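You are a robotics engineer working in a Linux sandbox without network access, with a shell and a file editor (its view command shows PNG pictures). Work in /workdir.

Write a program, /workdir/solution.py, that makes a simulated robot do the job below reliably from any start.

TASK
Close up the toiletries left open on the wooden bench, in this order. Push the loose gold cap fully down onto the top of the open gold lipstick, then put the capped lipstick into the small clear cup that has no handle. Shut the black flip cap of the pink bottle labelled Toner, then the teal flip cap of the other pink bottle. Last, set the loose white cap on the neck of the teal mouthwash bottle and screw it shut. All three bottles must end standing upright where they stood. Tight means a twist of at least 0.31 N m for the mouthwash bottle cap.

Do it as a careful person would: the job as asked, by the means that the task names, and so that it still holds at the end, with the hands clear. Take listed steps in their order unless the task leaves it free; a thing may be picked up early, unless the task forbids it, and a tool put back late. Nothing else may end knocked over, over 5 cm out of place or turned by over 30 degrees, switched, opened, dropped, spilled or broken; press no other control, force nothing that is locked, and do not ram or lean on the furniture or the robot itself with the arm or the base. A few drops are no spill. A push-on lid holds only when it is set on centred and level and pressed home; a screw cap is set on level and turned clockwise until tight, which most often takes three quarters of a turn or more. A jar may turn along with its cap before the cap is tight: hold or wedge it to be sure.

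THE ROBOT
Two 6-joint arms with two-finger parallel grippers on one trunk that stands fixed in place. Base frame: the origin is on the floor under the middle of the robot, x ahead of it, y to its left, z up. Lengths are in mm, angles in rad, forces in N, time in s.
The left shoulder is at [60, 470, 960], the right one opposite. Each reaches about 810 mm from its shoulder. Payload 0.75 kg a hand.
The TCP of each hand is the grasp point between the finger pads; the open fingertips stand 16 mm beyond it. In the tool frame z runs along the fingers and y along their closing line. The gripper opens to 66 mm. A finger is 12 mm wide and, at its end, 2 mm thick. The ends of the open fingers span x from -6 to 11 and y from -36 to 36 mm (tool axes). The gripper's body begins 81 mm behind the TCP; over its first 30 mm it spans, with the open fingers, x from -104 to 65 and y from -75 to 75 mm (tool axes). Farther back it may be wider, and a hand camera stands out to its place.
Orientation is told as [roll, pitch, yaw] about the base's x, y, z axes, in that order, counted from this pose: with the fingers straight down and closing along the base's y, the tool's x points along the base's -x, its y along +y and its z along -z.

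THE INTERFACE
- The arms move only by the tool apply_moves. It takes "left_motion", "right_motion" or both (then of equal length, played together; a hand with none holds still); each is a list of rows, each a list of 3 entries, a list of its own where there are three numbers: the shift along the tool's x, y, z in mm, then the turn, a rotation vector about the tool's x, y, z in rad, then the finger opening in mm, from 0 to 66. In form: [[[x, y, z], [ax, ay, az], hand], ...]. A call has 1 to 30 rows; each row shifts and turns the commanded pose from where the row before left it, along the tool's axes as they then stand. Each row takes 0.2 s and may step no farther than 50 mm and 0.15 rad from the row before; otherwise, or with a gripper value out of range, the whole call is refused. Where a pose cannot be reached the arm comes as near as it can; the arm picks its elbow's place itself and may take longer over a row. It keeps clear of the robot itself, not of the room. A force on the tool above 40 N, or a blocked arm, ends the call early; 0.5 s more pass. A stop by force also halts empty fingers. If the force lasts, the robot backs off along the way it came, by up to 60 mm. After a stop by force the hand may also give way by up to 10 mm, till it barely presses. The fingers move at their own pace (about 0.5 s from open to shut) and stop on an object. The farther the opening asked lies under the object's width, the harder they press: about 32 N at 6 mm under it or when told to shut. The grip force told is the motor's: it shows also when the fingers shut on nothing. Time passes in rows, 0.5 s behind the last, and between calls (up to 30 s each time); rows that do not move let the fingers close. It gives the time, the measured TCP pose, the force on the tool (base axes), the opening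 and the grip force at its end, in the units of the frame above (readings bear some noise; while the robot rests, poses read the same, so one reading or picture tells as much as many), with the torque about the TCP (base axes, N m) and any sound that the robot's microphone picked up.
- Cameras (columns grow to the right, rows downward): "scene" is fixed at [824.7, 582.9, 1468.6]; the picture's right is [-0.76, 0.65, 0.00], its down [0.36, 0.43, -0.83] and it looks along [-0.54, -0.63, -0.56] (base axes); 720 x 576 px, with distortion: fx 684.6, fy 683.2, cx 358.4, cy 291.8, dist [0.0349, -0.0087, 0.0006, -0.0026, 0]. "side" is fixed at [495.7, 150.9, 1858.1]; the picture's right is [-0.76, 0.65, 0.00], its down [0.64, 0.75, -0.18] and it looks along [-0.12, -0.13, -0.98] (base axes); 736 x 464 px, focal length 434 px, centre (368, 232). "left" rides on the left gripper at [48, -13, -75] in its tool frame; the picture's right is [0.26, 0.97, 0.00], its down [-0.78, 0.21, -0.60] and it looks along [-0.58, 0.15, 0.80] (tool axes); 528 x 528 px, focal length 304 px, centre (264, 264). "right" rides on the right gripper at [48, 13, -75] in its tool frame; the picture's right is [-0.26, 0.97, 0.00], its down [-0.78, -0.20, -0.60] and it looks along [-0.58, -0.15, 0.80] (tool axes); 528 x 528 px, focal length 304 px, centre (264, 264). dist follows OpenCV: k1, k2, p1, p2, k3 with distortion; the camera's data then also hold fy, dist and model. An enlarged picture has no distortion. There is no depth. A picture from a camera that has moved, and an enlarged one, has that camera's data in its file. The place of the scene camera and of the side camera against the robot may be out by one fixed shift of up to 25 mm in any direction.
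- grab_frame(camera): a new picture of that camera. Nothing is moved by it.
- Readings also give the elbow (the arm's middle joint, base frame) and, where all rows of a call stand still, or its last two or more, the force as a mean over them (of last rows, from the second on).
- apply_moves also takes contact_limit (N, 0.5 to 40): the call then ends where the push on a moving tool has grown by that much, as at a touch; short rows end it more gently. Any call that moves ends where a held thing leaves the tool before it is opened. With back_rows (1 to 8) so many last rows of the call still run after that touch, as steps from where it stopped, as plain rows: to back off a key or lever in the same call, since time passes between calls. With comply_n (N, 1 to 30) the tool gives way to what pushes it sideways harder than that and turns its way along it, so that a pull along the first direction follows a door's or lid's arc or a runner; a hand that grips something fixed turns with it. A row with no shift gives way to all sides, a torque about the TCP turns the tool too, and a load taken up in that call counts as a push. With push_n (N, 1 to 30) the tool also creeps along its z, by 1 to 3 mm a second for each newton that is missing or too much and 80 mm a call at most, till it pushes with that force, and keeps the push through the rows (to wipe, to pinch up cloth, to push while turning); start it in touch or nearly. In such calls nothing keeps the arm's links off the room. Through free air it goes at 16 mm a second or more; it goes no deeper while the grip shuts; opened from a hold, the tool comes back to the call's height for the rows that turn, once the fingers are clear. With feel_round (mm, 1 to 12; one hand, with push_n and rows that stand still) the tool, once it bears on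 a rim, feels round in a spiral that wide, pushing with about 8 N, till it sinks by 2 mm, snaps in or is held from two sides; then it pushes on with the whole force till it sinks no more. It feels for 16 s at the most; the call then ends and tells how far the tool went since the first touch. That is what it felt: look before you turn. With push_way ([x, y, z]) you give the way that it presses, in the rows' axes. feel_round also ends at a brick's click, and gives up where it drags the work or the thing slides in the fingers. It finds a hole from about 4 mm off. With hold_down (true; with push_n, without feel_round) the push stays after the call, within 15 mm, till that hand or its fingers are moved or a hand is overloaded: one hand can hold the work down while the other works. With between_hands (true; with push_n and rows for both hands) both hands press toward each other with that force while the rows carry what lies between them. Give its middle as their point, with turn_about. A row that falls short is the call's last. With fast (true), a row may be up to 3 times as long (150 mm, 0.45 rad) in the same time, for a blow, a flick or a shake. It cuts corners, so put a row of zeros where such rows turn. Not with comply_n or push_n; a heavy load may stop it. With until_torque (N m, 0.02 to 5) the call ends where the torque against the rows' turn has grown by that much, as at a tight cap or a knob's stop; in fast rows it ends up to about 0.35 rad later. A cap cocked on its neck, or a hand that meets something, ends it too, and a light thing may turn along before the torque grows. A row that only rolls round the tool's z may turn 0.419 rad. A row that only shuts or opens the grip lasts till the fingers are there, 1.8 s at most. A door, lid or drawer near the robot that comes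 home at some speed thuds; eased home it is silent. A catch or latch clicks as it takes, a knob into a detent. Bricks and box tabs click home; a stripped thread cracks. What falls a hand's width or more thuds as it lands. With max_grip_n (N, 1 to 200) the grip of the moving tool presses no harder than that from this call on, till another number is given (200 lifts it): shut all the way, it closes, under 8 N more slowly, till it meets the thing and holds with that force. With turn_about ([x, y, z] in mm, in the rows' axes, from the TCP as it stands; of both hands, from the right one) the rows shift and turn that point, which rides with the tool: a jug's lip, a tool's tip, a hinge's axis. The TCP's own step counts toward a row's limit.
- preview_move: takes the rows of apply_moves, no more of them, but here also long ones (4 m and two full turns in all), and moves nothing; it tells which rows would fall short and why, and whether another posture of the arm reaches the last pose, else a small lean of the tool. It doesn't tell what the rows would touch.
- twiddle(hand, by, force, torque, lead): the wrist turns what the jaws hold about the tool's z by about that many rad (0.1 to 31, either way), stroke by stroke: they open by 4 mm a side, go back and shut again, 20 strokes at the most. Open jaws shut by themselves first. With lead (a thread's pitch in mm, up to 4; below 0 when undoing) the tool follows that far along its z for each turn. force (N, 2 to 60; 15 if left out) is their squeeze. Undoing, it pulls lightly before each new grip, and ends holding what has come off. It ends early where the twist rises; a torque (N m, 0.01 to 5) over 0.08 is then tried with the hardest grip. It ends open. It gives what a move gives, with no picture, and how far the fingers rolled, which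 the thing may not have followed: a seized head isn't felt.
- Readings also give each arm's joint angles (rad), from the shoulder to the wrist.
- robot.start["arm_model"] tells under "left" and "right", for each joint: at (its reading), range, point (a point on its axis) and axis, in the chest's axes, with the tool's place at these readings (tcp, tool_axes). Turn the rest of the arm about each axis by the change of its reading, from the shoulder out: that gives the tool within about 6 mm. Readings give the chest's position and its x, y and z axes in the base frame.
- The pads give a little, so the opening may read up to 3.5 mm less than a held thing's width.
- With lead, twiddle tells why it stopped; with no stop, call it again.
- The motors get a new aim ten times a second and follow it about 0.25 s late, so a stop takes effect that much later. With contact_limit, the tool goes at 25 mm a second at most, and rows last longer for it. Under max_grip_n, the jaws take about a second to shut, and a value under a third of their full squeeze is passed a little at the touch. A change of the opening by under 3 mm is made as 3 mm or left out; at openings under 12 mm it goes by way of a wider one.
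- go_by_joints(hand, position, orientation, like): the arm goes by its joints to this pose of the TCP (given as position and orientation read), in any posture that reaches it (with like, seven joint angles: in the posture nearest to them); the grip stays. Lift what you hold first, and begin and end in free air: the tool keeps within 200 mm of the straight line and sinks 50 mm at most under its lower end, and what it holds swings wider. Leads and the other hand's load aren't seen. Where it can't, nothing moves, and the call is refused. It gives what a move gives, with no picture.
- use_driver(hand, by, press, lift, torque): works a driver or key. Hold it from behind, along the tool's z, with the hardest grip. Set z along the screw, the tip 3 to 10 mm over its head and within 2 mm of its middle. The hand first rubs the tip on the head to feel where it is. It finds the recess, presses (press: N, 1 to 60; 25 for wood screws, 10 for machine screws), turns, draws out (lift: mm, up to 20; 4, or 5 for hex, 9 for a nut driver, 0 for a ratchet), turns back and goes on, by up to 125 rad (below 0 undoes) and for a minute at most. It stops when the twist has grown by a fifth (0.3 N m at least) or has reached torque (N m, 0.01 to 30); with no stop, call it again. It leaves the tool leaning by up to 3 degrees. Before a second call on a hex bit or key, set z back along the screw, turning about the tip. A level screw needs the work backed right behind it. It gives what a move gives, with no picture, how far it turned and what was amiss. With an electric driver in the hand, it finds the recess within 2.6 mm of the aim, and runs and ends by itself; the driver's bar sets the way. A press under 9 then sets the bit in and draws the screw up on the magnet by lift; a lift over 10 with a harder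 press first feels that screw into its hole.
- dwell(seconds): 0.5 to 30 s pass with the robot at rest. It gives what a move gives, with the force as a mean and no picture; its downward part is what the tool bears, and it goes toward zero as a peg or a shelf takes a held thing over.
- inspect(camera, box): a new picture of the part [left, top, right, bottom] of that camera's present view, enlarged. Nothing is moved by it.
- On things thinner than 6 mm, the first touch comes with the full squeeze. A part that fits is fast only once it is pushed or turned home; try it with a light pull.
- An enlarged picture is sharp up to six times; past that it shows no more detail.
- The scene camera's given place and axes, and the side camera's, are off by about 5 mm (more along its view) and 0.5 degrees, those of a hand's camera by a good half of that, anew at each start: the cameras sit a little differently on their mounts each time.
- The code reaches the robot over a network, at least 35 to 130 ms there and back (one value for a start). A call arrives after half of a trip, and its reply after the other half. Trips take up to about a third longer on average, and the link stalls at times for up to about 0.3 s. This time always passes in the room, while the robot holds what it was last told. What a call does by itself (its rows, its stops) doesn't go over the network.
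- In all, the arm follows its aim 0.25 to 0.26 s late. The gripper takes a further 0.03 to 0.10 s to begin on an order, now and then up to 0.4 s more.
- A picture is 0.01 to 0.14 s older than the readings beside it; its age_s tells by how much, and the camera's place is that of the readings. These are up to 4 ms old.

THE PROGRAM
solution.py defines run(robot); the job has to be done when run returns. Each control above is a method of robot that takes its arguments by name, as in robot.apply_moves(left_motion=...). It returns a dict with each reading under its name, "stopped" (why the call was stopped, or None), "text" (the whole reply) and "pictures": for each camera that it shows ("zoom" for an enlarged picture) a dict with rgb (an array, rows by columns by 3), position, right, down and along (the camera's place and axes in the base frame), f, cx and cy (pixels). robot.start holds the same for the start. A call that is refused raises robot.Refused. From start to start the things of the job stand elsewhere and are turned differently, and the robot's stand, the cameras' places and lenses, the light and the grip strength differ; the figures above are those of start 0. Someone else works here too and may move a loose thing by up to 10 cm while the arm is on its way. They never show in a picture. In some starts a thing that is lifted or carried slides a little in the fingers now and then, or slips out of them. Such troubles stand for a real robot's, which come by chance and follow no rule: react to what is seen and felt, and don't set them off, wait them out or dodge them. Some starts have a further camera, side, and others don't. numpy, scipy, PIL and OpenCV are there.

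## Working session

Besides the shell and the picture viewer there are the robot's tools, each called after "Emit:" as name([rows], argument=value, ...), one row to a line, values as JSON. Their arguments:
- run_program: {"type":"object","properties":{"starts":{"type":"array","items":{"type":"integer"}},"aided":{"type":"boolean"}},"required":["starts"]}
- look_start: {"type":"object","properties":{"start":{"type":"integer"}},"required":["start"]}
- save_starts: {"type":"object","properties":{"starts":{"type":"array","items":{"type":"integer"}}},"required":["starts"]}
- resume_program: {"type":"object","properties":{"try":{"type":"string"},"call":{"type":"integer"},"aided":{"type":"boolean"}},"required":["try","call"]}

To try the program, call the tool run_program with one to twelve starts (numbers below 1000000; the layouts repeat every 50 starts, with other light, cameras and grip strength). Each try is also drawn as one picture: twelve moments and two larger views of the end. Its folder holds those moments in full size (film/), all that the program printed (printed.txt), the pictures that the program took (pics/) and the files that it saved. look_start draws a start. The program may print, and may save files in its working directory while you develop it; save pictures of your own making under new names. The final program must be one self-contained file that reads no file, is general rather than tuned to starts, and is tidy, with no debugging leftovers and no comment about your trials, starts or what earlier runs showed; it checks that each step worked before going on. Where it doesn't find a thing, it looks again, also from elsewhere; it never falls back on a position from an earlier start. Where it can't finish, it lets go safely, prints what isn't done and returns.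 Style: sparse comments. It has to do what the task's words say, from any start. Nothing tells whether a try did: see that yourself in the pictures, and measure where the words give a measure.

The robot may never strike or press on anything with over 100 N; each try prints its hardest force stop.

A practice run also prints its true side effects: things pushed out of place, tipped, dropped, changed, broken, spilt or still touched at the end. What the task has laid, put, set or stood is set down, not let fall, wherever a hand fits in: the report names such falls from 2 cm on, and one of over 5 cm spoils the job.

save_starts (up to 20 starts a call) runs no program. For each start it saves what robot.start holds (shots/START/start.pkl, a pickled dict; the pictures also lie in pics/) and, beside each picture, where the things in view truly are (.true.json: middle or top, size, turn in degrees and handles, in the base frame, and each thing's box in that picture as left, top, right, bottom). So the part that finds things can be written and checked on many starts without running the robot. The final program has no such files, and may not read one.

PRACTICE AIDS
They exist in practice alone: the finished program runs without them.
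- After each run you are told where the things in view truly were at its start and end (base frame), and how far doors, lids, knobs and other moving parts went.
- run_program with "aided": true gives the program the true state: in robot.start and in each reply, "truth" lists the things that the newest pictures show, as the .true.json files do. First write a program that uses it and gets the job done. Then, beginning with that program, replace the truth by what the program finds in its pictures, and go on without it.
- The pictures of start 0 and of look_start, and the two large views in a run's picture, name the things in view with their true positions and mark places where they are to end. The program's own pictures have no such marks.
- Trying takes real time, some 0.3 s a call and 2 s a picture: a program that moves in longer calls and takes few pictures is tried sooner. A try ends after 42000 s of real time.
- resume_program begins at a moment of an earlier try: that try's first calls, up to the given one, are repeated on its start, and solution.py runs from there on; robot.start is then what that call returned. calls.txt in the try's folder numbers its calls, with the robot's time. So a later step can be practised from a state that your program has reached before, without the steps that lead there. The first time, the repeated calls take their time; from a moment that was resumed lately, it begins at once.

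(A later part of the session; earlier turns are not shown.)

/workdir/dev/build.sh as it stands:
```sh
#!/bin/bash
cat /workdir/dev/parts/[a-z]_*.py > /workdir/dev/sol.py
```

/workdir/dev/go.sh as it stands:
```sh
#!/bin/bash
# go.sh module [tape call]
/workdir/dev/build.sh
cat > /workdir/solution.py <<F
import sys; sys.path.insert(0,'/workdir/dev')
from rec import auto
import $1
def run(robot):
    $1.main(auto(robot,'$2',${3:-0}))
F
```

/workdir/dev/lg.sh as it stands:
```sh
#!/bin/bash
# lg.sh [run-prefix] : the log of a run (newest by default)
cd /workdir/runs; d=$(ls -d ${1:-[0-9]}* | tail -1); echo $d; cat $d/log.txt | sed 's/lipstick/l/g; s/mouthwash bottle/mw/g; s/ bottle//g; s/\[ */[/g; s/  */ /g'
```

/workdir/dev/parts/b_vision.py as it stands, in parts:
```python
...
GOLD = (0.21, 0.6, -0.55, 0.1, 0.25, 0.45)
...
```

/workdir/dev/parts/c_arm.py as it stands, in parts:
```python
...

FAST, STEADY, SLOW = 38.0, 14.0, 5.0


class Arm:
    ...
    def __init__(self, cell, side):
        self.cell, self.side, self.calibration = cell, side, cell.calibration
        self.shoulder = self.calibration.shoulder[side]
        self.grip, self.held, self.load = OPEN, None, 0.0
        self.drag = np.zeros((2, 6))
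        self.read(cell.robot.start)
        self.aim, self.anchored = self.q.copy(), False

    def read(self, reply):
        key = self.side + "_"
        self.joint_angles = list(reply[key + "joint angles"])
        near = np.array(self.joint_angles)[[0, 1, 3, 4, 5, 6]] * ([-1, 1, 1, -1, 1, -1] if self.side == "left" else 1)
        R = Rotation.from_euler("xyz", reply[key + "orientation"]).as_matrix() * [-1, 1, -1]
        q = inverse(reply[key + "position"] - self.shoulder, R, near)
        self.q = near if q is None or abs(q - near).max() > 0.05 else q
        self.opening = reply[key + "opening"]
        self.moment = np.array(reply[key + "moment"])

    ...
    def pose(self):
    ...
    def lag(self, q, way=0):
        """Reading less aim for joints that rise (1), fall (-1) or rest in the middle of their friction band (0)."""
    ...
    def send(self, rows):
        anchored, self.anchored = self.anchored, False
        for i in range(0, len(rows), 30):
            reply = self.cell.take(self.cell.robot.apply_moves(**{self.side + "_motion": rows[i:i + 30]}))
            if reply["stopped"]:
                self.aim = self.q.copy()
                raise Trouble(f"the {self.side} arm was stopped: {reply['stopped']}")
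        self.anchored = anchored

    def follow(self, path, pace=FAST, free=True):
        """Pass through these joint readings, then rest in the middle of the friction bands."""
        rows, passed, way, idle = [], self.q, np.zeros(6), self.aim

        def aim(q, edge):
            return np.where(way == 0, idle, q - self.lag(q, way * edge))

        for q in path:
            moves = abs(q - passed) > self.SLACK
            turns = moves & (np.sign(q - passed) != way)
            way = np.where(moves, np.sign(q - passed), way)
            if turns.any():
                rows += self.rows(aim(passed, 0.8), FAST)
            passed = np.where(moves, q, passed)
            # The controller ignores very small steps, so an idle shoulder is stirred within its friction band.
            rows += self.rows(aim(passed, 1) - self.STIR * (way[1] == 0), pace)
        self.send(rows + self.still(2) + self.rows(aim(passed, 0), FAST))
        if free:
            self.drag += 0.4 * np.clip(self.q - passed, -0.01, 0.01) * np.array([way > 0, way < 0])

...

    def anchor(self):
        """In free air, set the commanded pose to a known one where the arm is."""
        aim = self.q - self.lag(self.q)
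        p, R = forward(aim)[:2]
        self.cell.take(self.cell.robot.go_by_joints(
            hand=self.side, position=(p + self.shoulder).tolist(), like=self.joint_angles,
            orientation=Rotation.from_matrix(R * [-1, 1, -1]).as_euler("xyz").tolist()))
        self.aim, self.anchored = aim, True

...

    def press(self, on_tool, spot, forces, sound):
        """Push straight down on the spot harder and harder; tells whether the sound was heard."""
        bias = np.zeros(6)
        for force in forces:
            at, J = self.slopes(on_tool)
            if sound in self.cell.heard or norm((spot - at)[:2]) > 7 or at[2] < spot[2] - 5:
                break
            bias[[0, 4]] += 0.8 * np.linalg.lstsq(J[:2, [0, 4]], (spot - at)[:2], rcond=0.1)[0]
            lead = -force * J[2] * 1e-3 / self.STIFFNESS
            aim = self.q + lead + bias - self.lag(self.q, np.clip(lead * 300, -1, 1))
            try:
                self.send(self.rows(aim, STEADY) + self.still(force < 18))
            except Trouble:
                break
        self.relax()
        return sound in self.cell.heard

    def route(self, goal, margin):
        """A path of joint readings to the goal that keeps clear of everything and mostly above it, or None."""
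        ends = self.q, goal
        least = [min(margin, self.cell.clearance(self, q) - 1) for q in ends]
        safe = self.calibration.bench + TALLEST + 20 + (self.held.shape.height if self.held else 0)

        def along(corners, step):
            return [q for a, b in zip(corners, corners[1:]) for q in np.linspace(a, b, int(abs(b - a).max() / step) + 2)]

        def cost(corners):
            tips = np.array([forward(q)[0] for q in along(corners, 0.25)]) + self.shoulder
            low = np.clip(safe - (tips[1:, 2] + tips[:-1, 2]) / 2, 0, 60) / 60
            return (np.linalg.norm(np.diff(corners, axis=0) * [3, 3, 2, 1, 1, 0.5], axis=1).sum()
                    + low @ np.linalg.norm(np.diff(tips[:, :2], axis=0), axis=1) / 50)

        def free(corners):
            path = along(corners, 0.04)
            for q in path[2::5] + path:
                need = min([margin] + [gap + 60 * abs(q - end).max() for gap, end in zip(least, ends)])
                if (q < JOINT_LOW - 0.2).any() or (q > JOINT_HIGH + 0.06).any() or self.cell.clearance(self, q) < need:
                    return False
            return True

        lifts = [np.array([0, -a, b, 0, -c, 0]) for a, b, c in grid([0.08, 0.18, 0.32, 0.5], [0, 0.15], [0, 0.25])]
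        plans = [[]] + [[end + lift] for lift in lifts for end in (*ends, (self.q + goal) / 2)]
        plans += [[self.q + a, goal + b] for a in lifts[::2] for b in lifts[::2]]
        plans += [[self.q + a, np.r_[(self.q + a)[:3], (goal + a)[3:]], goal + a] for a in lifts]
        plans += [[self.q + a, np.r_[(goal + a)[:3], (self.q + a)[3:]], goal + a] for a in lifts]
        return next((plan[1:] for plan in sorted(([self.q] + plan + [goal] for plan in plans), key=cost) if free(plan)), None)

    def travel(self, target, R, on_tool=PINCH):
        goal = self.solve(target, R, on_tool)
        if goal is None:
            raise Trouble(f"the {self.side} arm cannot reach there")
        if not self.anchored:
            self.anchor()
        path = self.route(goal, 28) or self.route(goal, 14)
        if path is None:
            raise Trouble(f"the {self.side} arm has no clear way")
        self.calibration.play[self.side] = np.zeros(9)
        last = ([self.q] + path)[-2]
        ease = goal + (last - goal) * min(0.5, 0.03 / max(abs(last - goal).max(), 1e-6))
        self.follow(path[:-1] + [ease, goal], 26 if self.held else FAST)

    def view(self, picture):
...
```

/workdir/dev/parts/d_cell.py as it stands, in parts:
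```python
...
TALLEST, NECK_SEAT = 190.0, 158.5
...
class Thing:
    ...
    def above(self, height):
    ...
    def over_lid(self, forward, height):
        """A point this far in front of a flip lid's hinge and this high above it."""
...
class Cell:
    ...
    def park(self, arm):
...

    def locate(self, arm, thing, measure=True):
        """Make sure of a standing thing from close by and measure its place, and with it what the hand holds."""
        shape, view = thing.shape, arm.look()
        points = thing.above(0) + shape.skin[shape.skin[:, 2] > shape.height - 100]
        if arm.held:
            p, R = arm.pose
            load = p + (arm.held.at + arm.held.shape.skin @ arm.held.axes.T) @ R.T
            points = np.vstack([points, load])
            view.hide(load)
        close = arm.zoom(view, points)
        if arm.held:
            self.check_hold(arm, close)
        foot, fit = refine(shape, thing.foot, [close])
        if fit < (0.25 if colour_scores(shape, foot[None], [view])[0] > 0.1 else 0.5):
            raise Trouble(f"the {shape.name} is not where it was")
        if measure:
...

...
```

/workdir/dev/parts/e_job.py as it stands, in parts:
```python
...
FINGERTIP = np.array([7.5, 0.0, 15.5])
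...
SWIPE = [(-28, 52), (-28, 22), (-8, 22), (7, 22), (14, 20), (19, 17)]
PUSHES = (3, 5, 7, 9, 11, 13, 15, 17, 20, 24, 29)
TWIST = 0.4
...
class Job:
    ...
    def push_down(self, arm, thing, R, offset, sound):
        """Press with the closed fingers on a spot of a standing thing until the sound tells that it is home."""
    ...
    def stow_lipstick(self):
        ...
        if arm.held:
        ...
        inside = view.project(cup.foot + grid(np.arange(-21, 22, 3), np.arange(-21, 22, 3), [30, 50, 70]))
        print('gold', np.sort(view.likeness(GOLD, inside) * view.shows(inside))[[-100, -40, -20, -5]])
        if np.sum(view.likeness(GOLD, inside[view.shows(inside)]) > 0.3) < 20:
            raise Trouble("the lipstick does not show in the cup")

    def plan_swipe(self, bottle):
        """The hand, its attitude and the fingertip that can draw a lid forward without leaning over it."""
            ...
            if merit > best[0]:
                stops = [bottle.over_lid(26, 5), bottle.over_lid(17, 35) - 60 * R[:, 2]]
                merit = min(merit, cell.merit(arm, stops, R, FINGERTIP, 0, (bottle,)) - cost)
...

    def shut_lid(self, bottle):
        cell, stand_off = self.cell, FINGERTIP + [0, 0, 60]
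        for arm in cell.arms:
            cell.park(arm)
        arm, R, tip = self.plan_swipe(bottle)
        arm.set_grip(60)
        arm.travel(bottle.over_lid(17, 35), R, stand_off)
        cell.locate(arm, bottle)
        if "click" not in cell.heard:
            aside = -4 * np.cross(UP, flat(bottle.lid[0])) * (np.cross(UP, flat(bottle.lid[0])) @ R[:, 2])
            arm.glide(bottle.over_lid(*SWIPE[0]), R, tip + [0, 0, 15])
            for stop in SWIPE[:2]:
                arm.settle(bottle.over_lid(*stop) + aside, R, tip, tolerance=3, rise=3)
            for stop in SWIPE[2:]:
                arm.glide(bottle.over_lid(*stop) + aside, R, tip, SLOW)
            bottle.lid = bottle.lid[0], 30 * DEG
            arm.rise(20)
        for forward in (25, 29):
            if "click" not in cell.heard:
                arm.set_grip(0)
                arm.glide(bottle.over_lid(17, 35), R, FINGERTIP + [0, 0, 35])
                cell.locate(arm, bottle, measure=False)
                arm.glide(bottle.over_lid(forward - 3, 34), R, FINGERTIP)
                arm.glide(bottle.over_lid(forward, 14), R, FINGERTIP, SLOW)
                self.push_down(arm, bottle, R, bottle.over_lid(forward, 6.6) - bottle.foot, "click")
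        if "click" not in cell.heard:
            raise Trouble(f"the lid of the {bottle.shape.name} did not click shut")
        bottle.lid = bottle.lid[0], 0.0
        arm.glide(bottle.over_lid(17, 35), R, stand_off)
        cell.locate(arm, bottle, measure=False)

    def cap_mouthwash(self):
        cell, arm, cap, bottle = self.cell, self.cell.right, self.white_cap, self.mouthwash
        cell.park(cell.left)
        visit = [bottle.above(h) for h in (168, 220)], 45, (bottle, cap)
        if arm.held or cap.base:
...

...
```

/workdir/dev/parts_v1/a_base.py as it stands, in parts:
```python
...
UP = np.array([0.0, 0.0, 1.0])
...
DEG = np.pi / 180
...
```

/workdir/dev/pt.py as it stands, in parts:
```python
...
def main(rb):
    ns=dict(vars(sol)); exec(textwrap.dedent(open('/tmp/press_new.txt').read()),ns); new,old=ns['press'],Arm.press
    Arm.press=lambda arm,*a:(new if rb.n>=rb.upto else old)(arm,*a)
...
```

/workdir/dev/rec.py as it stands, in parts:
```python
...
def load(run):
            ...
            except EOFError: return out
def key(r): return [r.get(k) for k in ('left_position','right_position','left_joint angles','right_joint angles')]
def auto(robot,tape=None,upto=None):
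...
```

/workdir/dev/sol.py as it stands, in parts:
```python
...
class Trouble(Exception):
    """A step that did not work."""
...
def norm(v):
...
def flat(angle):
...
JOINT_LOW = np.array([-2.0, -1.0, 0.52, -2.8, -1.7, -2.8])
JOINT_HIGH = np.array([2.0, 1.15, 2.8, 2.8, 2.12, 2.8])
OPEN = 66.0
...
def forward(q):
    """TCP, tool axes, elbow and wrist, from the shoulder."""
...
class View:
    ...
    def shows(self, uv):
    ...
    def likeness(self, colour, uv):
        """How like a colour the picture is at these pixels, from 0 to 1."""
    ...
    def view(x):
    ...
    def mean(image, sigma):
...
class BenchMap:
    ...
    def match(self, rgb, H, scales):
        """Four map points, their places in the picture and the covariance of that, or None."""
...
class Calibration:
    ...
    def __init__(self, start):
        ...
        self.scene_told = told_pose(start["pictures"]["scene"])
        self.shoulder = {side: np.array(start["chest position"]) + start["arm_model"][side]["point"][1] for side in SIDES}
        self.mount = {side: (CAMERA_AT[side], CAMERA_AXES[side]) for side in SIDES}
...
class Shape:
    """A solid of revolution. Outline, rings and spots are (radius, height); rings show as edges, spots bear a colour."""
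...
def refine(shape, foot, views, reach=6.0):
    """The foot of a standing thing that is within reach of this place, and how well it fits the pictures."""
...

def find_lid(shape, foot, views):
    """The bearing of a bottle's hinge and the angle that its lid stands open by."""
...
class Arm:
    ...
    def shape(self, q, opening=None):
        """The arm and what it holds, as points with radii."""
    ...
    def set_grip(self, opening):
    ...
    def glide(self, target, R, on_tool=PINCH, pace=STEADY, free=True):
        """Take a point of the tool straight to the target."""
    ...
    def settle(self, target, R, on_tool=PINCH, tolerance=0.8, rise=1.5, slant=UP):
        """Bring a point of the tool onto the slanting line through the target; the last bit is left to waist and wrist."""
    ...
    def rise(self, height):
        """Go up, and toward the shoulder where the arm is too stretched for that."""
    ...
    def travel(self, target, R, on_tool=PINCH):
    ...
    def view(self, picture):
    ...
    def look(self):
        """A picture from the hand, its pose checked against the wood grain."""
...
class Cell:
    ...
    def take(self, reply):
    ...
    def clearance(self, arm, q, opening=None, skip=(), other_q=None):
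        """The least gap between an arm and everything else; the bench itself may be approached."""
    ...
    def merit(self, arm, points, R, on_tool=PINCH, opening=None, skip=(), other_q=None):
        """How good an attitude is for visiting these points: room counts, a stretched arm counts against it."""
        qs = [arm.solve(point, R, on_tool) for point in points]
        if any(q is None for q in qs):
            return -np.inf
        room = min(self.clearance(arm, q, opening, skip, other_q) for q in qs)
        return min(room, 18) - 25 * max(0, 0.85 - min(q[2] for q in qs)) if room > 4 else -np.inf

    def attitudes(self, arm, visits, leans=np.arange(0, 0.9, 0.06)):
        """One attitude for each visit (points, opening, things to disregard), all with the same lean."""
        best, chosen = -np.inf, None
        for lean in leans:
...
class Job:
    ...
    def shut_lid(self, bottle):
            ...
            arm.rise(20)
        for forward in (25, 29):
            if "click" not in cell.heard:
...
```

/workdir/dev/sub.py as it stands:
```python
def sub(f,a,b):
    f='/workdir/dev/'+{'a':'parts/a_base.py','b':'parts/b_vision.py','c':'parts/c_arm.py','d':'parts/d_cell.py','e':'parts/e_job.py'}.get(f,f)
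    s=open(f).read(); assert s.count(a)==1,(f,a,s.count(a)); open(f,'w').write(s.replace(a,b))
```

```bash
cd /workdir/dev; cat > /tmp/x.py <<'E'
import sys; sys.path.insert(0,'/workdir/dev')
from rec import *
import numpy as np
T=load('024_start14')
for i in (200,201,202,203,205,206,207):
    n,kw,r=T[i]
    print(i,n,{k:(len(v) if isinstance(v,list) else v) for k,v in kw.items()},r.get('left_joint angles'),r.get('stopped'))
    t=r['text']
    import re
    print('   ',t[:600].replace('\n',' | '))
print(T[0][2]['arm_model']['left'])
E
python3 /tmp/x.py
```

```text
200 apply_moves {'right_motion': 16} [-0.009, -0.483, 0.0, 1.74, 0.005, 1.625, 0.073] None
    time_s: 368.2 | left_position: [309.8, 471.1, 1153.0] | left_orientation: [-0.024, -0.26, 0.084] | left_contact_force: [0.4, 0.4, -0.6] | left_moment: [-0.01, 0.01, 0.01] | left_opening: 26.8 | left_grip_force: 0.0 | left_joint angles: [-0.009, -0.483, 0.0, 1.74, 0.005, 1.625, 0.073] | left_elbow: [-26.9, 469.1, 1252.9] | right_position: [302.3, -467.4, 1149.7] | right_orientation: [0.039, -0.207, -0.031] | right_contact_force: [2.8, 0.9, 1.8] | right_moment: [-0.07, 0.28, -0.06] | right_opening: 45.4 | right_grip_force: 0.1 | right_joint angles: [-0.019, -0.476, 0.0, 1.738, 0.037, 1.672, 0.016] | right_elbow: [-25.1, -468.1
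201 apply_moves {'left_motion': 2} [-0.009, -0.483, 0.0, 1.74, 0.005, 1.621, 0.073] None
    time_s: 369.5 | left_position: [310.3, 471.1, 1153.0] | left_orientation: [-0.024, -0.261, 0.084] | left_contact_force: [3.5, -1.4, 5.6] | left_mean force: [2.77, -1.44, 4.73] | left_moment: [0.11, 0.43, 0.09] | left_opening: 65.6 | left_grip_force: 0.1 | left_joint angles: [-0.009, -0.483, 0.0, 1.74, 0.005, 1.621, 0.073] | left_elbow: [-26.9, 469.1, 1252.9] | right_position: [302.3, -467.4, 1149.7] | right_orientation: [0.039, -0.207, -0.031] | right_contact_force: [3.0, 1.1, 2.0] | right_mean force: [3.07, 0.58, 1.85] | right_moment: [-0.1, 0.24, -0.03] | right_opening: 45.4 | right_grip_force: 0.1 | right_joint angles: [-0.
202 apply_moves {'left_motion': 26} [0.82, 0.199, 0.0, 1.669, 0.086, 0.01, 0.002] None
    time_s: 373.7 | left_position: [465.5, 34.5, 1094.1] | left_orientation: [-0.269, -1.253, -0.54] | left_contact_force: [-9.1, 8.4, 0.1] | left_moment: [0.27, 0.32, -0.05] | left_opening: 65.6 | left_grip_force: 0.0 | left_joint angles: [0.82, 0.199, 0.0, 1.669, 0.086, 0.01, 0.002] | left_elbow: [140.0, 383.9, 1242.0] | left hand out of reach, approached as far as the arm can: row 16 (row 16: the arm can't take that pose from this posture; short by 28.0 mm and 0.07 rad) | right_position: [302.3, -467.4, 1149.9] | right_orientation: [0.04, -0.209, -0.033] | right_contact_force: [2.9, 0.3, 1.4] | right_moment: [-0.07, 0.1
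203 grab_frame {'camera': 'left'} None None
    taken
205 apply_moves {'left_motion': 16} [0.59, 0.099, 0.0, 1.328, 0.028, 0.567, 0.045] None
    time_s: 377.7 | left_position: [530.5, 151.1, 1212.7] | left_orientation: [-0.168, -1.14, -0.422] | left_contact_force: [-0.4, 1.2, -8.9] | left_moment: [-0.31, -0.28, -0.02] | left_opening: 65.6 | left_grip_force: 0.0 | left_joint angles: [0.59, 0.099, 0.0, 1.328, 0.028, 0.567, 0.045] | left_elbow: [134.1, 419.9, 1253.0] | right_position: [302.2, -467.4, 1150.0] | right_orientation: [0.04, -0.211, -0.033] | right_contact_force: [2.8, -0.4, 0.7] | right_moment: [-0.04, 0.14, -0.05] | right_opening: 45.4 | right_grip_force: 0.0 | right_joint angles: [-0.019, -0.478, 0.0, 1.74, 0.037, 1.67, 0.016] | right_elbow: [-25.1, -468.1
206 apply_moves {'left_motion': 2} [0.59, 0.099, 0.0, 1.328, 0.028, 0.569, 0.047] None
    time_s: 378.7 | left_position: [530.3, 151.4, 1213.3] | left_orientation: [-0.169, -1.14, -0.421] | left_contact_force: [0.0, 0.5, -9.6] | left_mean force: [-0.44, 0.67, -10.09] | left_moment: [-0.31, -0.31, 0.0] | left_opening: 65.6 | left_grip_force: 0.1 | left_joint angles: [0.59, 0.099, 0.0, 1.328, 0.028, 0.569, 0.047] | left_elbow: [134.1, 419.9, 1253.0] | right_position: [302.2, -467.4, 1150.1] | right_orientation: [0.04, -0.211, -0.033] | right_contact_force: [3.1, 0.4, 1.5] | right_mean force: [2.63, 0.34, 1.26] | right_moment: [-0.06, 0.14, -0.06] | right_opening: 45.4 | right_grip_force: 0.1 | right_joint angles: [-0
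207 apply_moves {'left_motion': 21} [0.382, 0.415, 0.0, 0.283, 0.017, 1.356, 0.033] None
    time_s: 380.6 | left_position: [564.4, 263.6, 1347.5] | left_orientation: [-0.089, -1.085, -0.302] | left_contact_force: [-10.8, 4.8, -10.3] | left_moment: [-0.17, -0.32, -0.11] | left_opening: 65.6 | left_grip_force: 0.0 | left_joint angles: [0.382, 0.415, 0.0, 0.283, 0.017, 1.356, 0.033] | left_elbow: [223.0, 405.0, 1210.1] | left hand out of reach, approached as far as the arm can: row 6 (row 6: the arm is stretched; short by 21.0 mm and 0.035 rad) | right_position: [302.2, -467.4, 1150.1] | right_orientation: [0.04, -0.211, -0.033] | right_contact_force: [2.1, 0.9, 2.0] | right_moment: [-0.01, 0.11, -0.04] | right_op
{'at': [-0.00052, -0.03735, 0.0, 1.36014, 0.00052, 1.83015, 0.00262], 'range': [[-3.05433, 3.05433], [-1.81514, 1.22173], [0.0, 0.0], [0.03491, 3.10669], [-3.05433, 3.05433], [-1.8326, 2.19911], [-3.05433, 3.05433]], 'point': [[60.0, 470.0, -48.1], [60.0, 470.0, 0.0], [60.0, 470.0, 0.0], [108.3, 470.0, 302.0], [302.2, 470.1, 351.1], [399.1, 470.2, 375.6], [398.0, 470.1, 270.9]], 'axis': [[0.0, 0.0, -1.0], [-0.0005, 1.0, 0.0], [0.0, 0.0, 0.0], [-0.0005, 1.0, 0.0], [-0.9694, -0.0005, -0.2454], [-0.0004, 1.0, -0.0005], [0.0114, 0.0005, 0.9999]], 'slides': [False, False, False, False, False, False, False], 'tcp': [396.9, 470.1, 175.9], 'tool_axes': [[-0.9999, -0.0039, 0.0106], [-0.0039, 1.0, -0.0004], [-0.0106, -0.0005, -0.9999]]}
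```

```bash
cd /workdir/dev; cat > /tmp/x.py <<'E'
import sys,glob,re; sys.path.insert(0,'/workdir/dev')
from rec import *
import numpy as np, collections
known=set()
for d in sorted(glob.glob('/workdir/runs/02[234]*')):
    T=load(d.split('/')[-1]); m=9
    for i,(n,kw,r) in enumerate(T):
        for l in r.get('text','').split('\n'):
            if not re.match(r'(left_|right_|time_s|chest|taken)',l) and i:
                k=re.sub(r'[\d.]+','#',l)[:70]
                if k not in known or 'reach' in l: print(d[-10:],i,n,l[:230])
                known.add(k)
E
python3 /tmp/x.py | head -50
```

```text
022_start1 2 apply_moves left joints allow a turn about the tool's z of: [2.967, -2.967]
022_start1 4 apply_moves right joints allow a turn about the tool's z of: [2.967, -2.967]
022_start1 6 inspect 3.02 times; it has an f, cx and cy of its own
022_start1 75 apply_moves heard: snap
022_start1 299 apply_moves heard: thud, thud
022_start1 300 apply_moves heard: thud
022_start2 109 apply_moves heard: click
022_start2 128 apply_moves stops so far: 1, the hardest at 40 N
022_start2 128 apply_moves stopped in row 6 (right hand): the force on the tool passed its limit at 40 N (the readings are from after the stop); the commanded pose is now the measured one
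022_start3 245 apply_moves stopped in row 3 (left hand): the force on the tool passed its limit at 40 N (the readings are from after the stop); the commanded pose is now the measured one
022_start8 356 apply_moves heard: thud, thud, thud
24_start14 202 apply_moves left hand out of reach, approached as far as the arm can: row 16 (row 16: the arm can't take that pose from this posture; short by 28.0 mm and 0.07 rad)
24_start14 207 apply_moves left hand out of reach, approached as far as the arm can: row 6 (row 6: the arm is stretched; short by 21.0 mm and 0.035 rad)
24_start14 210 apply_moves left hand out of reach, approached as far as the arm can: row 1 (row 1: the arm is stretched; short by 12.0 mm and 0.017 rad)
24_start14 211 apply_moves left hand out of reach, approached as far as the arm can: row 2 (row 2: the arm is stretched; short by 10.0 mm and 0.017 rad)
```

```bash
cd /workdir/dev; cat > /tmp/ed.py <<'E'
import sys; sys.path.insert(0,'/workdir/dev')
from sub import sub
s=open('parts/c_arm.py').read()
a=s.index('    def press('); b=s.index('    def route(')
open('parts/c_arm.py','w').write(s[:a]+open('/tmp/press_new.txt').read().rstrip('\n')+'\n\n'+s[b:])
sub('e','for forward in (25, 29):','for forward in (25, 28):')
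sub('c','FAST, STEADY, SLOW = 38.0, 14.0, 5.0\n','FAST, STEADY, SLOW = 38.0, 14.0, 5.0\nLEAST_BEND = 0.15\n')
sub('c','''            if reply["stopped"]:
                self.aim = self.q.copy()
                raise Trouble(f"the {self.side} arm was stopped: {reply['stopped']}")
''','''            if reply["stopped"] or "out of reach" in reply["text"]:
                self.aim = self.q.copy()
                raise Trouble(f"the {self.side} arm was stopped: {reply['stopped'] or 'out of reach'}")
''')
sub('c','''        if free:
            self.drag +=''','''        if norm(forward(self.q)[0] - forward(passed)[0]) > 30:
            self.aim, self.anchored = self.q.copy(), False
            raise Trouble(f"the {self.side} arm did not get there")
        if free:
            self.drag +=''')
sub('c','''    def anchor(self):
        """In free air, set the commanded pose to a known one where the arm is."""
        aim = self.q - self.lag(self.q)
        p, R = forward(aim)[:2]
        self.cell.take(self.cell.robot.go_by_joints(
            hand=self.side, position=(p + self.shoulder).tolist(), like=self.joint_angles,
''','''    def anchor(self, q):
        """In free air, go by the joints to these nearby readings; the commanded pose is then known."""
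        aim = q - self.lag(q)
        p, R = forward(aim)[:2]
        self.anchored = False
        self.cell.take(self.cell.robot.go_by_joints(
            hand=self.side, position=(p + self.shoulder).tolist(), like=np.insert(aim * self.signs, 2, 0).tolist(),
''')
sub('c','''        self.grip, self.held, self.load = OPEN, None, 0.0
''','''        self.signs = np.array([-1, 1, 1, -1, 1, -1] if side == "left" else [1] * 6)
        self.grip, self.held, self.load = OPEN, None, 0.0
''')
sub('c','''        self.joint_angles = list(reply[key + "joint angles"])
        near = np.array(self.joint_angles)[[0, 1, 3, 4, 5, 6]] * ([-1, 1, 1, -1, 1, -1] if self.side == "left" else 1)
''','''        near = np.delete(reply[key + "joint angles"], 2) * self.signs
''')
sub('c','''            self.anchor()
''','''            self.anchor(self.q)
''')
sub('c','''        self.follow(path[:-1] + [ease, goal], 26 if self.held else FAST)
''','''        corners, leg, pace = [self.q] + path[:-1] + [ease, goal], [], 26 if self.held else FAST
        for a, b in zip(corners, corners[1:]):
            if a[4] * b[4] < 0:
                # Rows cannot take the wrist through its straight pose.
                before, after = (a + (b - a) * np.clip((abs(a[4]) + s * LEAST_BEND) / abs(b[4] - a[4]), 0, 1) for s in (-1, 1))
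                self.follow(leg + [before], pace)
                self.anchor(after)
                leg = []
            leg.append(b)
        self.follow(leg, pace)
''')
sub('c','''        safe = self.calibration.bench''','''        lowest, highest = np.min([JOINT_LOW - 0.2, *ends], 0), np.max([JOINT_HIGH + 0.06, *ends], 0)
        safe = self.calibration.bench''')
sub('c','''                if (q < JOINT_LOW - 0.2).any() or (q > JOINT_HIGH + 0.06).any() or self.cell.clearance(self, q) < need:
                    return False
            return True
''','''                if (q < lowest).any() or (q > highest).any() or self.cell.clearance(self, q) < need:
                    return False
            return all(abs(q[4]) > LEAST_BEND for q in corners[1:-1])
''')
sub('d','''        if any(q is None for q in qs):
            return -np.inf
        room = min(self.clearance(arm, q, opening, skip, other_q) for q in qs)
        return min(room, 18) - 25 * max(0, 0.85 - min(q[2] for q in qs)) if room > 4 else -np.inf
''','''        if any(q is None for q in qs):
            return -np.inf
        bends = [q[4] * flat(q[3]) for q in qs]
        bend = np.linalg.norm(bends + [np.mean(bends, 0)], axis=1).min()
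        room = min(self.clearance(arm, q, opening, skip, other_q) for q in qs) if bend > LEAST_BEND else 0
        strain = max(0, 0.85 - min(q[2] for q in qs)) + max(0, 0.3 - bend)
        return min(room, 18) - 25 * strain if room > 4 else -np.inf
''')
sub('d','room counts, a stretched arm counts against it."""','room counts, a straight elbow or wrist counts against it."""')
E
python3 /tmp/ed.py; ./build.sh; cat plan3.py
```

```text
from plan1 import *
for i in range(int(sys.argv[1]),int(sys.argv[2])):
    job,cell=setup(L[i]); t=time.time(); out=[str(i)]
    cell.things.remove(job.gold_cap); cell.things.remove(job.lipstick)
    for b in (job.toner,job.cleanser):
        try:
            arm,R,tip=job.plan_swipe(b); q=arm.solve(b.over_lid(*SWIPE[1]),R,tip)
            out+=[str(b.foot[:2].round()),arm.side[0]+d(arm,R,b.foot),f"psi{np.arccos(unit(R[:2,2])@flat(b.lid[0])[:2])/DEG:.0f} q2 {q[2]:.2f}",'' if arm.solve(b.over_lid(17,35),R,FINGERTIP+[0,0,60]) is not None else 'NOVIEW']
        except Trouble as e: out.append(str(e))
        b.lid=(b.lid[0],0)
    job.white_cap.foot=job.mouthwash.above(NECK_SEAT); job.mouthwash.home=job.mouthwash.foot
    try:
        h,tu,way=job.plan_hold(); out+=[h.side]+[d(h,R,s)+str((s-job.mouthwash.foot)[:2]) for s,R in way]
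    except Trouble as e: out.append(str(e))
    print(*out,f'{time.time()-t:.0f}s',flush=True)
```

```bash
cd /workdir/dev; for r in 024_start11 024_start12 024_start13 024_start15; do ./lg.sh $r | grep -B1 "shut_lid DONE" | grep locate | cut -c1-150; done; python3 plan3.py 0 20 > /tmp/p0.txt & python3 plan3.py 20 40 > /tmp/p1.txt; wait; cat /tmp/p0.txt /tmp/p1.txt | cut -c1-220
```

```text
[217 447] locate toner [537.5 -18.2] moved [0. 0.] err [-2.5 1.8 0.5] fit 0.56 seen True 
[254 511] locate cleanser [515.4 -249.4] moved [0. 0.] err [-4.6 0.6 0.5] fit 0.72 seen True 
[128 252] locate toner [535.2 -22.4] moved [0. 0.] err [-4.8 -2.4 0. ] fit 0.61 seen True 
[156 303] locate cleanser [515.6 -252.7] moved [0. 0.] err [-4.4 -2.7 0. ] fit 0.73 seen True 
[129 253] locate toner [541.8 -16.2] moved [0. 0.] err [1.8 3.8 0.5] fit 0.56 seen True 
[157 303] locate cleanser [522.4 -246.1] moved [0. 0.] err [2.4 3.9 0.5] fit 0.74 seen True 
[129 259] locate toner [592.8 -17.9] moved [0. 0.] err [2.8 2.1 0.4] fit 0.30 seen True 
[162 320] locate cleanser [572.6 -248.5] moved [0. 0.] err [2.6 1.5 0.4] fit 0.76 seen True 
0 [540.  30.] l(0.84,-0.2) psi54 q2 0.96  [ 520. -200.] r(0.28,+0.0) psi150 q2 1.31  left (1.35,+0.0)[0. 0.] (1.35,+0.0)[0. 0.] 0s
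1 [590. -20.] r(1.08,+0.3) psi58 q2 0.91  [ 570. -250.] r(0.36,+0.0) psi157 q2 1.31  right (1.35,+0.0)[0. 0.] (1.35,+0.0)[ 0. 80.] 0s
2 [590. -20.] r(1.00,+0.4) psi63 q2 0.73  [ 570. -250.] r(0.36,+0.0) psi157 q2 1.31  left (1.35,+0.0)[0. 0.] (1.35,+0.0)[-80. -80.] 0s
3 [540. -70.] r(0.68,+0.3) psi57 q2 0.87  [ 520. -300.] r(0.20,+0.0) psi160 q2 1.44  right (1.35,-0.1)[0. 0.] (1.35,-0.1)[-120.  260.] 0s
4 [540. -20.] r(0.92,+0.2) psi55 q2 1.03  [ 520. -250.] r(0.20,+0.0) psi154 q2 1.34  left (1.35,+0.0)[0. 0.] (1.35,+0.0)[  0. -40.] 0s
5 [540. -20.] l(1.00,-0.2) psi57 q2 0.93  [ 520. -250.] r(0.20,+0.0) psi154 q2 1.34  left (1.35,+0.3)[0. 0.] (1.35,+0.3)[-60. -20.] 0s
6 [590. -70.] r(0.92,+0.3) psi54 q2 0.94  [ 570. -300.] r(0.36,+0.0) psi162 q2 1.41  right (1.35,+0.0)[0. 0.] (1.35,+0.0)[-100.  300.] 0s
7 [540. -20.] r(0.92,+0.2) psi55 q2 1.03  [ 520. -250.] r(0.20,+0.0) psi154 q2 1.34  left (1.35,+0.0)[0. 0.] (1.35,+0.0)[0. 0.] 0s
8 [590. -20.] r(1.00,+0.3) psi58 q2 0.79  [ 570. -250.] r(0.36,+0.0) psi157 q2 1.31  left (1.35,+0.2)[0. 0.] (1.35,+0.2)[-20. -20.] 0s
9 [590. -70.] r(1.00,+0.5) psi66 q2 0.95  [ 570. -300.] r(0.36,+0.0) psi162 q2 1.41  left (1.35,+0.0)[0. 0.] (1.35,+0.0)[-40. -80.] 0s
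10 [540.  30.] l(0.84,-0.2) psi54 q2 0.96  [ 520. -200.] r(0.28,+0.0) psi150 q2 1.31  left (1.35,+0.0)[0. 0.] (1.35,+0.0)[0. 0.] 0s
11 [540. -20.] r(0.92,+0.4) psi66 q2 0.97  [ 520. -250.] r(0.20,+0.0) psi154 q2 1.34  left (1.35,+0.0)[0. 0.] (1.35,+0.0)[-60. -80.] 0s
12 [540. -20.] r(0.92,+0.2) psi55 q2 1.03  [ 520. -250.] r(0.20,+0.0) psi154 q2 1.34  left (1.35,+0.0)[0. 0.] (1.35,+0.0)[0. 0.] 0s
13 [540. -20.] l(1.00,-0.2) psi57 q2 0.93  [ 520. -250.] r(0.20,+0.0) psi154 q2 1.34  left (1.35,+0.1)[0. 0.] (1.35,+0.1)[-40. -20.] 0s
14 [590. -70.] r(0.92,+0.3) psi54 q2 0.94  [ 570. -300.] r(0.36,+0.0) psi162 q2 1.41  left (1.35,+0.0)[0. 0.] (1.35,+0.0)[0. 0.] 0s
15 [590. -20.] r(1.08,+0.3) psi58 q2 0.91  [ 570. -250.] r(0.36,+0.0) psi157 q2 1.31  right (1.35,-0.7)[0. 0.] (1.35,-0.7)[-160.  260.] 0s
16 [590.  30.] l(1.08,-0.3) psi57 q2 0.97  [ 570. -200.] r(0.44,+0.0) psi152 q2 1.29  left (1.35,+0.0)[0. 0.] (1.35,+0.0)[  0. -40.] 0s
17 [540. -20.] r(0.84,+0.2) psi55 q2 0.90  [ 520. -250.] r(0.20,+0.0) psi154 q2 1.34  left (1.35,+0.0)[0. 0.] (1.35,+0.0)[-20.   0.] 0s
18 [540.  30.] l(0.84,-0.2) psi54 q2 0.96  [ 520. -200.] r(0.28,+0.0) psi150 q2 1.31  left (1.35,+0.0)[0. 0.] (1.35,+0.0)[0. 0.] 0s
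19 [590.  30.] l(1.08,-0.3) psi57 q2 0.97  [ 570. -200.] r(0.44,+0.0) psi152 q2 1.29  left (1.35,+0.0)[0. 0.] (1.35,+0.0)[  0. -40.] 0s
20 [540. -20.] l(1.00,-0.2) psi57 q2 0.93  [ 520. -250.] r(0.20,+0.0) psi154 q2 1.34  left (1.35,+0.2)[0. 0.] (1.35,+0.2)[-20.   0.] 0s
21 [540.  80.] l(0.68,-0.3) psi56 q2 0.92  [ 520. -150.] r(0.36,+0.0) psi145 q2 1.26  left (1.35,+0.0)[0. 0.] (1.35,+0.0)[-40. -40.] 0s
22 [540. -70.] r(0.76,+0.3) psi57 q2 1.01  [ 520. -300.] r(0.20,+0.0) psi160 q2 1.44  left (1.35,+0.0)[0. 0.] (1.35,+0.0)[0. 0.] 0s
23 [590. -20.] l(1.16,-0.2) psi54 q2 0.82  [ 570. -250.] r(0.36,+0.0) psi157 q2 1.31  left (1.35,-0.2)[0. 0.] (1.35,-0.2)[-20. -20.] 0s
24 [540. -20.] r(0.84,+0.2) psi55 q2 0.90  [ 520. -250.] r(0.20,+0.0) psi154 q2 1.34  left (1.35,+0.0)[0. 0.] (1.35,+0.0)[-40. -60.] 0s
25 [540. -20.] r(0.92,+0.2) psi55 q2 1.03  [ 520. -250.] r(0.20,+0.0) psi154 q2 1.34  left (1.35,-0.2)[0. 0.] (1.35,-0.2)[0. 0.] 0s
26 [540. -70.] r(0.76,+0.3) psi57 q2 1.01  [ 520. -300.] r(0.20,+0.0) psi160 q2 1.44  right (1.35,+0.0)[0. 0.] (1.35,+0.0)[-140.  260.] 0s
27 [540. -20.] r(0.92,+0.2) psi55 q2 1.03  [ 520. -250.] r(0.20,+0.0) psi154 q2 1.34  left (1.35,+0.0)[0. 0.] (1.35,+0.0)[0. 0.] 0s
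28 [590.  30.] l(1.08,-0.3) psi57 q2 0.97  [ 570. -200.] r(0.44,+0.0) psi152 q2 1.29  left (1.35,+0.0)[0. 0.] (1.35,+0.0)[  0. -40.] 0s
29 [540. -20.] r(0.92,+0.2) psi55 q2 1.03  [ 520. -250.] r(0.20,+0.0) psi154 q2 1.34  left (1.35,+0.0)[0. 0.] (1.35,+0.0)[0. 0.] 0s
30 [540. -70.] r(0.68,+0.3) psi57 q2 0.87  [ 520. -300.] r(0.20,+0.0) psi160 q2 1.44  left (1.35,-0.2)[0. 0.] (1.35,-0.2)[0. 0.] 0s
31 [590. -70.] r(0.92,+0.3) psi54 q2 0.94  [ 570. -300.] r(0.36,+0.0) psi162 q2 1.41  right (1.35,-0.7)[0. 0.] (1.35,-0.7)[-160.    0.] (1.35,-0.7)[-160.  340.] 0s
32 [540.  30.] l(0.84,-0.2) psi54 q2 0.96  [ 520. -200.] r(0.28,+0.0) psi150 q2 1.31  left (1.35,+0.4)[0. 0.] (1.35,+0.4)[-80. -60.] 0s
33 [540. -20.] r(0.92,+0.2) psi55 q2 1.03  [ 520. -250.] r(0.20,+0.0) psi154 q2 1.34  left (1.35,+0.0)[0. 0.] (1.35,+0.0)[-20. -20.] 0s
34 [540.  30.] l(0.84,-0.2) psi54 q2 0.96  [ 520. -200.] r(0.28,+0.0) psi150 q2 1.31  left (1.35,+0.0)[0. 0.] (1.35,+0.0)[  0. -20.] 0s
35 [590.  30.] l(1.08,-0.3) psi57 q2 0.97  [ 570. -200.] r(0.44,+0.0) psi152 q2 1.29  left (1.35,+0.0)[0. 0.] (1.35,+0.0)[-40. -20.] 0s
36 [540. -20.] l(1.00,-0.2) psi57 q2 0.93  [ 520. -250.] r(0.20,+0.0) psi154 q2 1.34  left (1.35,+0.0)[0. 0.] (1.35,+0.0)[-20.   0.] 0s
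37 [590.  30.] l(1.08,-0.3) psi57 q2 0.97  [ 570. -200.] r(0.44,+0.0) psi152 q2 1.29  left (1.35,+0.2)[0. 0.] (1.35,+0.2)[-100.  -40.] 0s
38 [540. -20.] l(1.00,-0.2) psi57 q2 0.93  [ 520. -250.] r(0.20,+0.0) psi154 q2 1.34  left (1.35,+0.0)[0. 0.] (1.35,+0.0)[-40. -20.] 0s
39 [540. -20.] r(0.92,+0.2) psi55 q2 1.03  [ 520. -250.] r(0.20,+0.0) psi154 q2 1.34  left (1.35,-0.2)[0. 0.] (1.35,-0.2)[0. 0.] 0s
```

```bash
cd /workdir/dev; cat > /tmp/ed.py <<'E'
import sys; sys.path.insert(0,'/workdir/dev')
from sub import sub
sub('b','''def find_lid(''','''def with_lid_down(shape):
    r, top = shape.outline[-1] + [0, 6]
    return Shape(shape.name, [*shape.outline, (r, top)], [*shape.rings[:2], (r - 0.2, top)], shape.spots)


def find_lid(''')
s=open('parts/e_job.py').read()
a=s.index('    def shut_lid('); b=s.index('    def cap_mouthwash(')
new='''    def shut_lid(self, bottle):
        cell = self.cell
        if bottle.lid is None:
            return cell.confirm(bottle)
        for arm in cell.arms:
            cell.park(arm)
        (arm, R, tip), across = self.plan_swipe(bottle), np.cross(UP, flat(bottle.lid[0]))
        viewpoint = bottle.over_lid(*LID_VIEW), R, STAND_OFF
        arm.set_grip(60)
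        arm.travel(*viewpoint)
        cell.locate(arm, bottle)
        if "click" not in cell.heard:
            aside = -4 * across * (across @ R[:, 2])
            arm.glide(bottle.over_lid(*SWIPE[0]), R, tip + [0, 0, 15])
            for stop in SWIPE[:2]:
                arm.settle(bottle.over_lid(*stop) + aside, R, tip, tolerance=3, rise=3)
            for stop in SWIPE[2:]:
                arm.glide(bottle.over_lid(*stop) + aside, R, tip, SLOW)
            bottle.lid = bottle.lid[0], 30 * DEG
            arm.rise(20)
        for forward in (25, 28):
            if "click" not in cell.heard:
                arm.set_grip(0)
                arm.glide(*viewpoint)
                cell.locate(arm, bottle, measure=False)
                arm.glide(bottle.over_lid(forward - 3, 34), R, FINGERTIP)
                arm.glide(bottle.over_lid(forward, 14), R, FINGERTIP, SLOW)
                self.push_down(arm, bottle, R, bottle.over_lid(forward, 6.6) - bottle.foot, "click")
        if "click" not in cell.heard:
            raise Trouble(f"the lid of the {bottle.shape.name} did not click shut")
        bottle.shape, bottle.lid = with_lid_down(bottle.shape), None
        arm.glide(*viewpoint)
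        cell.locate(arm, bottle, measure=False)

'''
open('parts/e_job.py','w').write(s[:a]+new+s[b:])
sub('e','bottle.over_lid(17, 35) - 60 * R[:, 2]]','bottle.over_lid(*LID_VIEW) - R @ (STAND_OFF - FINGERTIP)]')
sub('e','PUSHES = (','LID_VIEW, STAND_OFF = (17, 15), FINGERTIP + [0, 0, 72]\nPUSHES = (')
sub('e','''        print('gold', np.sort(view.likeness(GOLD, inside) * view.shows(inside))[[-100, -40, -20, -5]])
''','')
sub('d','''    def locate(self''','''    def confirm(self, thing):
        if refine(thing.shape, thing.above(0), self.views)[1] < 0.3:
            raise Trouble(f"the {thing.shape.name} does not stand in its place")

    def locate(self''')
sub('d','''        shape, view = thing.shape, arm.look()
        points = thing.above(0) +''','''        shape, view = thing.shape, arm.look()
        foot = thing.above(0) * [1, 1, 0] + UP * (self.calibration.bench + (NECK_SEAT if thing.base else 0))
        points = foot +''')
sub('d','refine(shape, thing.foot, [close])','refine(shape, foot, [close])')
E
python3 /tmp/ed.py; ./go.sh tr; python3 -c "import sol"; grep -n "base" parts/e_job.py parts/d_cell.py | grep -v "base\.above\|base\.shape\|base\.foot"
```

```text
parts/e_job.py:54:    def fit_on(self, arm, base, R, mouth):
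parts/e_job.py:58:        self.cell.locate(arm, base)
parts/e_job.py:62:            self.cell.locate(arm, base)
parts/e_job.py:73:    def seat(self, arm, base, height, forces, sound):
parts/e_job.py:74:        """Press the held cap down to its seat at this height on the base."""
parts/e_job.py:131:        if not arm.held and not stick.base:
parts/e_job.py:145:            stick.base = cup
parts/e_job.py:213:        if arm.held or cap.base:
parts/e_job.py:222:            cap.base, cap.foot = bottle, cap.above(NECK_SEAT)
parts/d_cell.py:17:        self.home, self.base = None, None
parts/d_cell.py:151:            if thing.at is None and thing.base is None:
parts/d_cell.py:154:            if thing.base:
parts/d_cell.py:178:        foot = thing.above(0) * [1, 1, 0] + UP * (self.calibration.bench + (NECK_SEAT if thing.base else 0))
```

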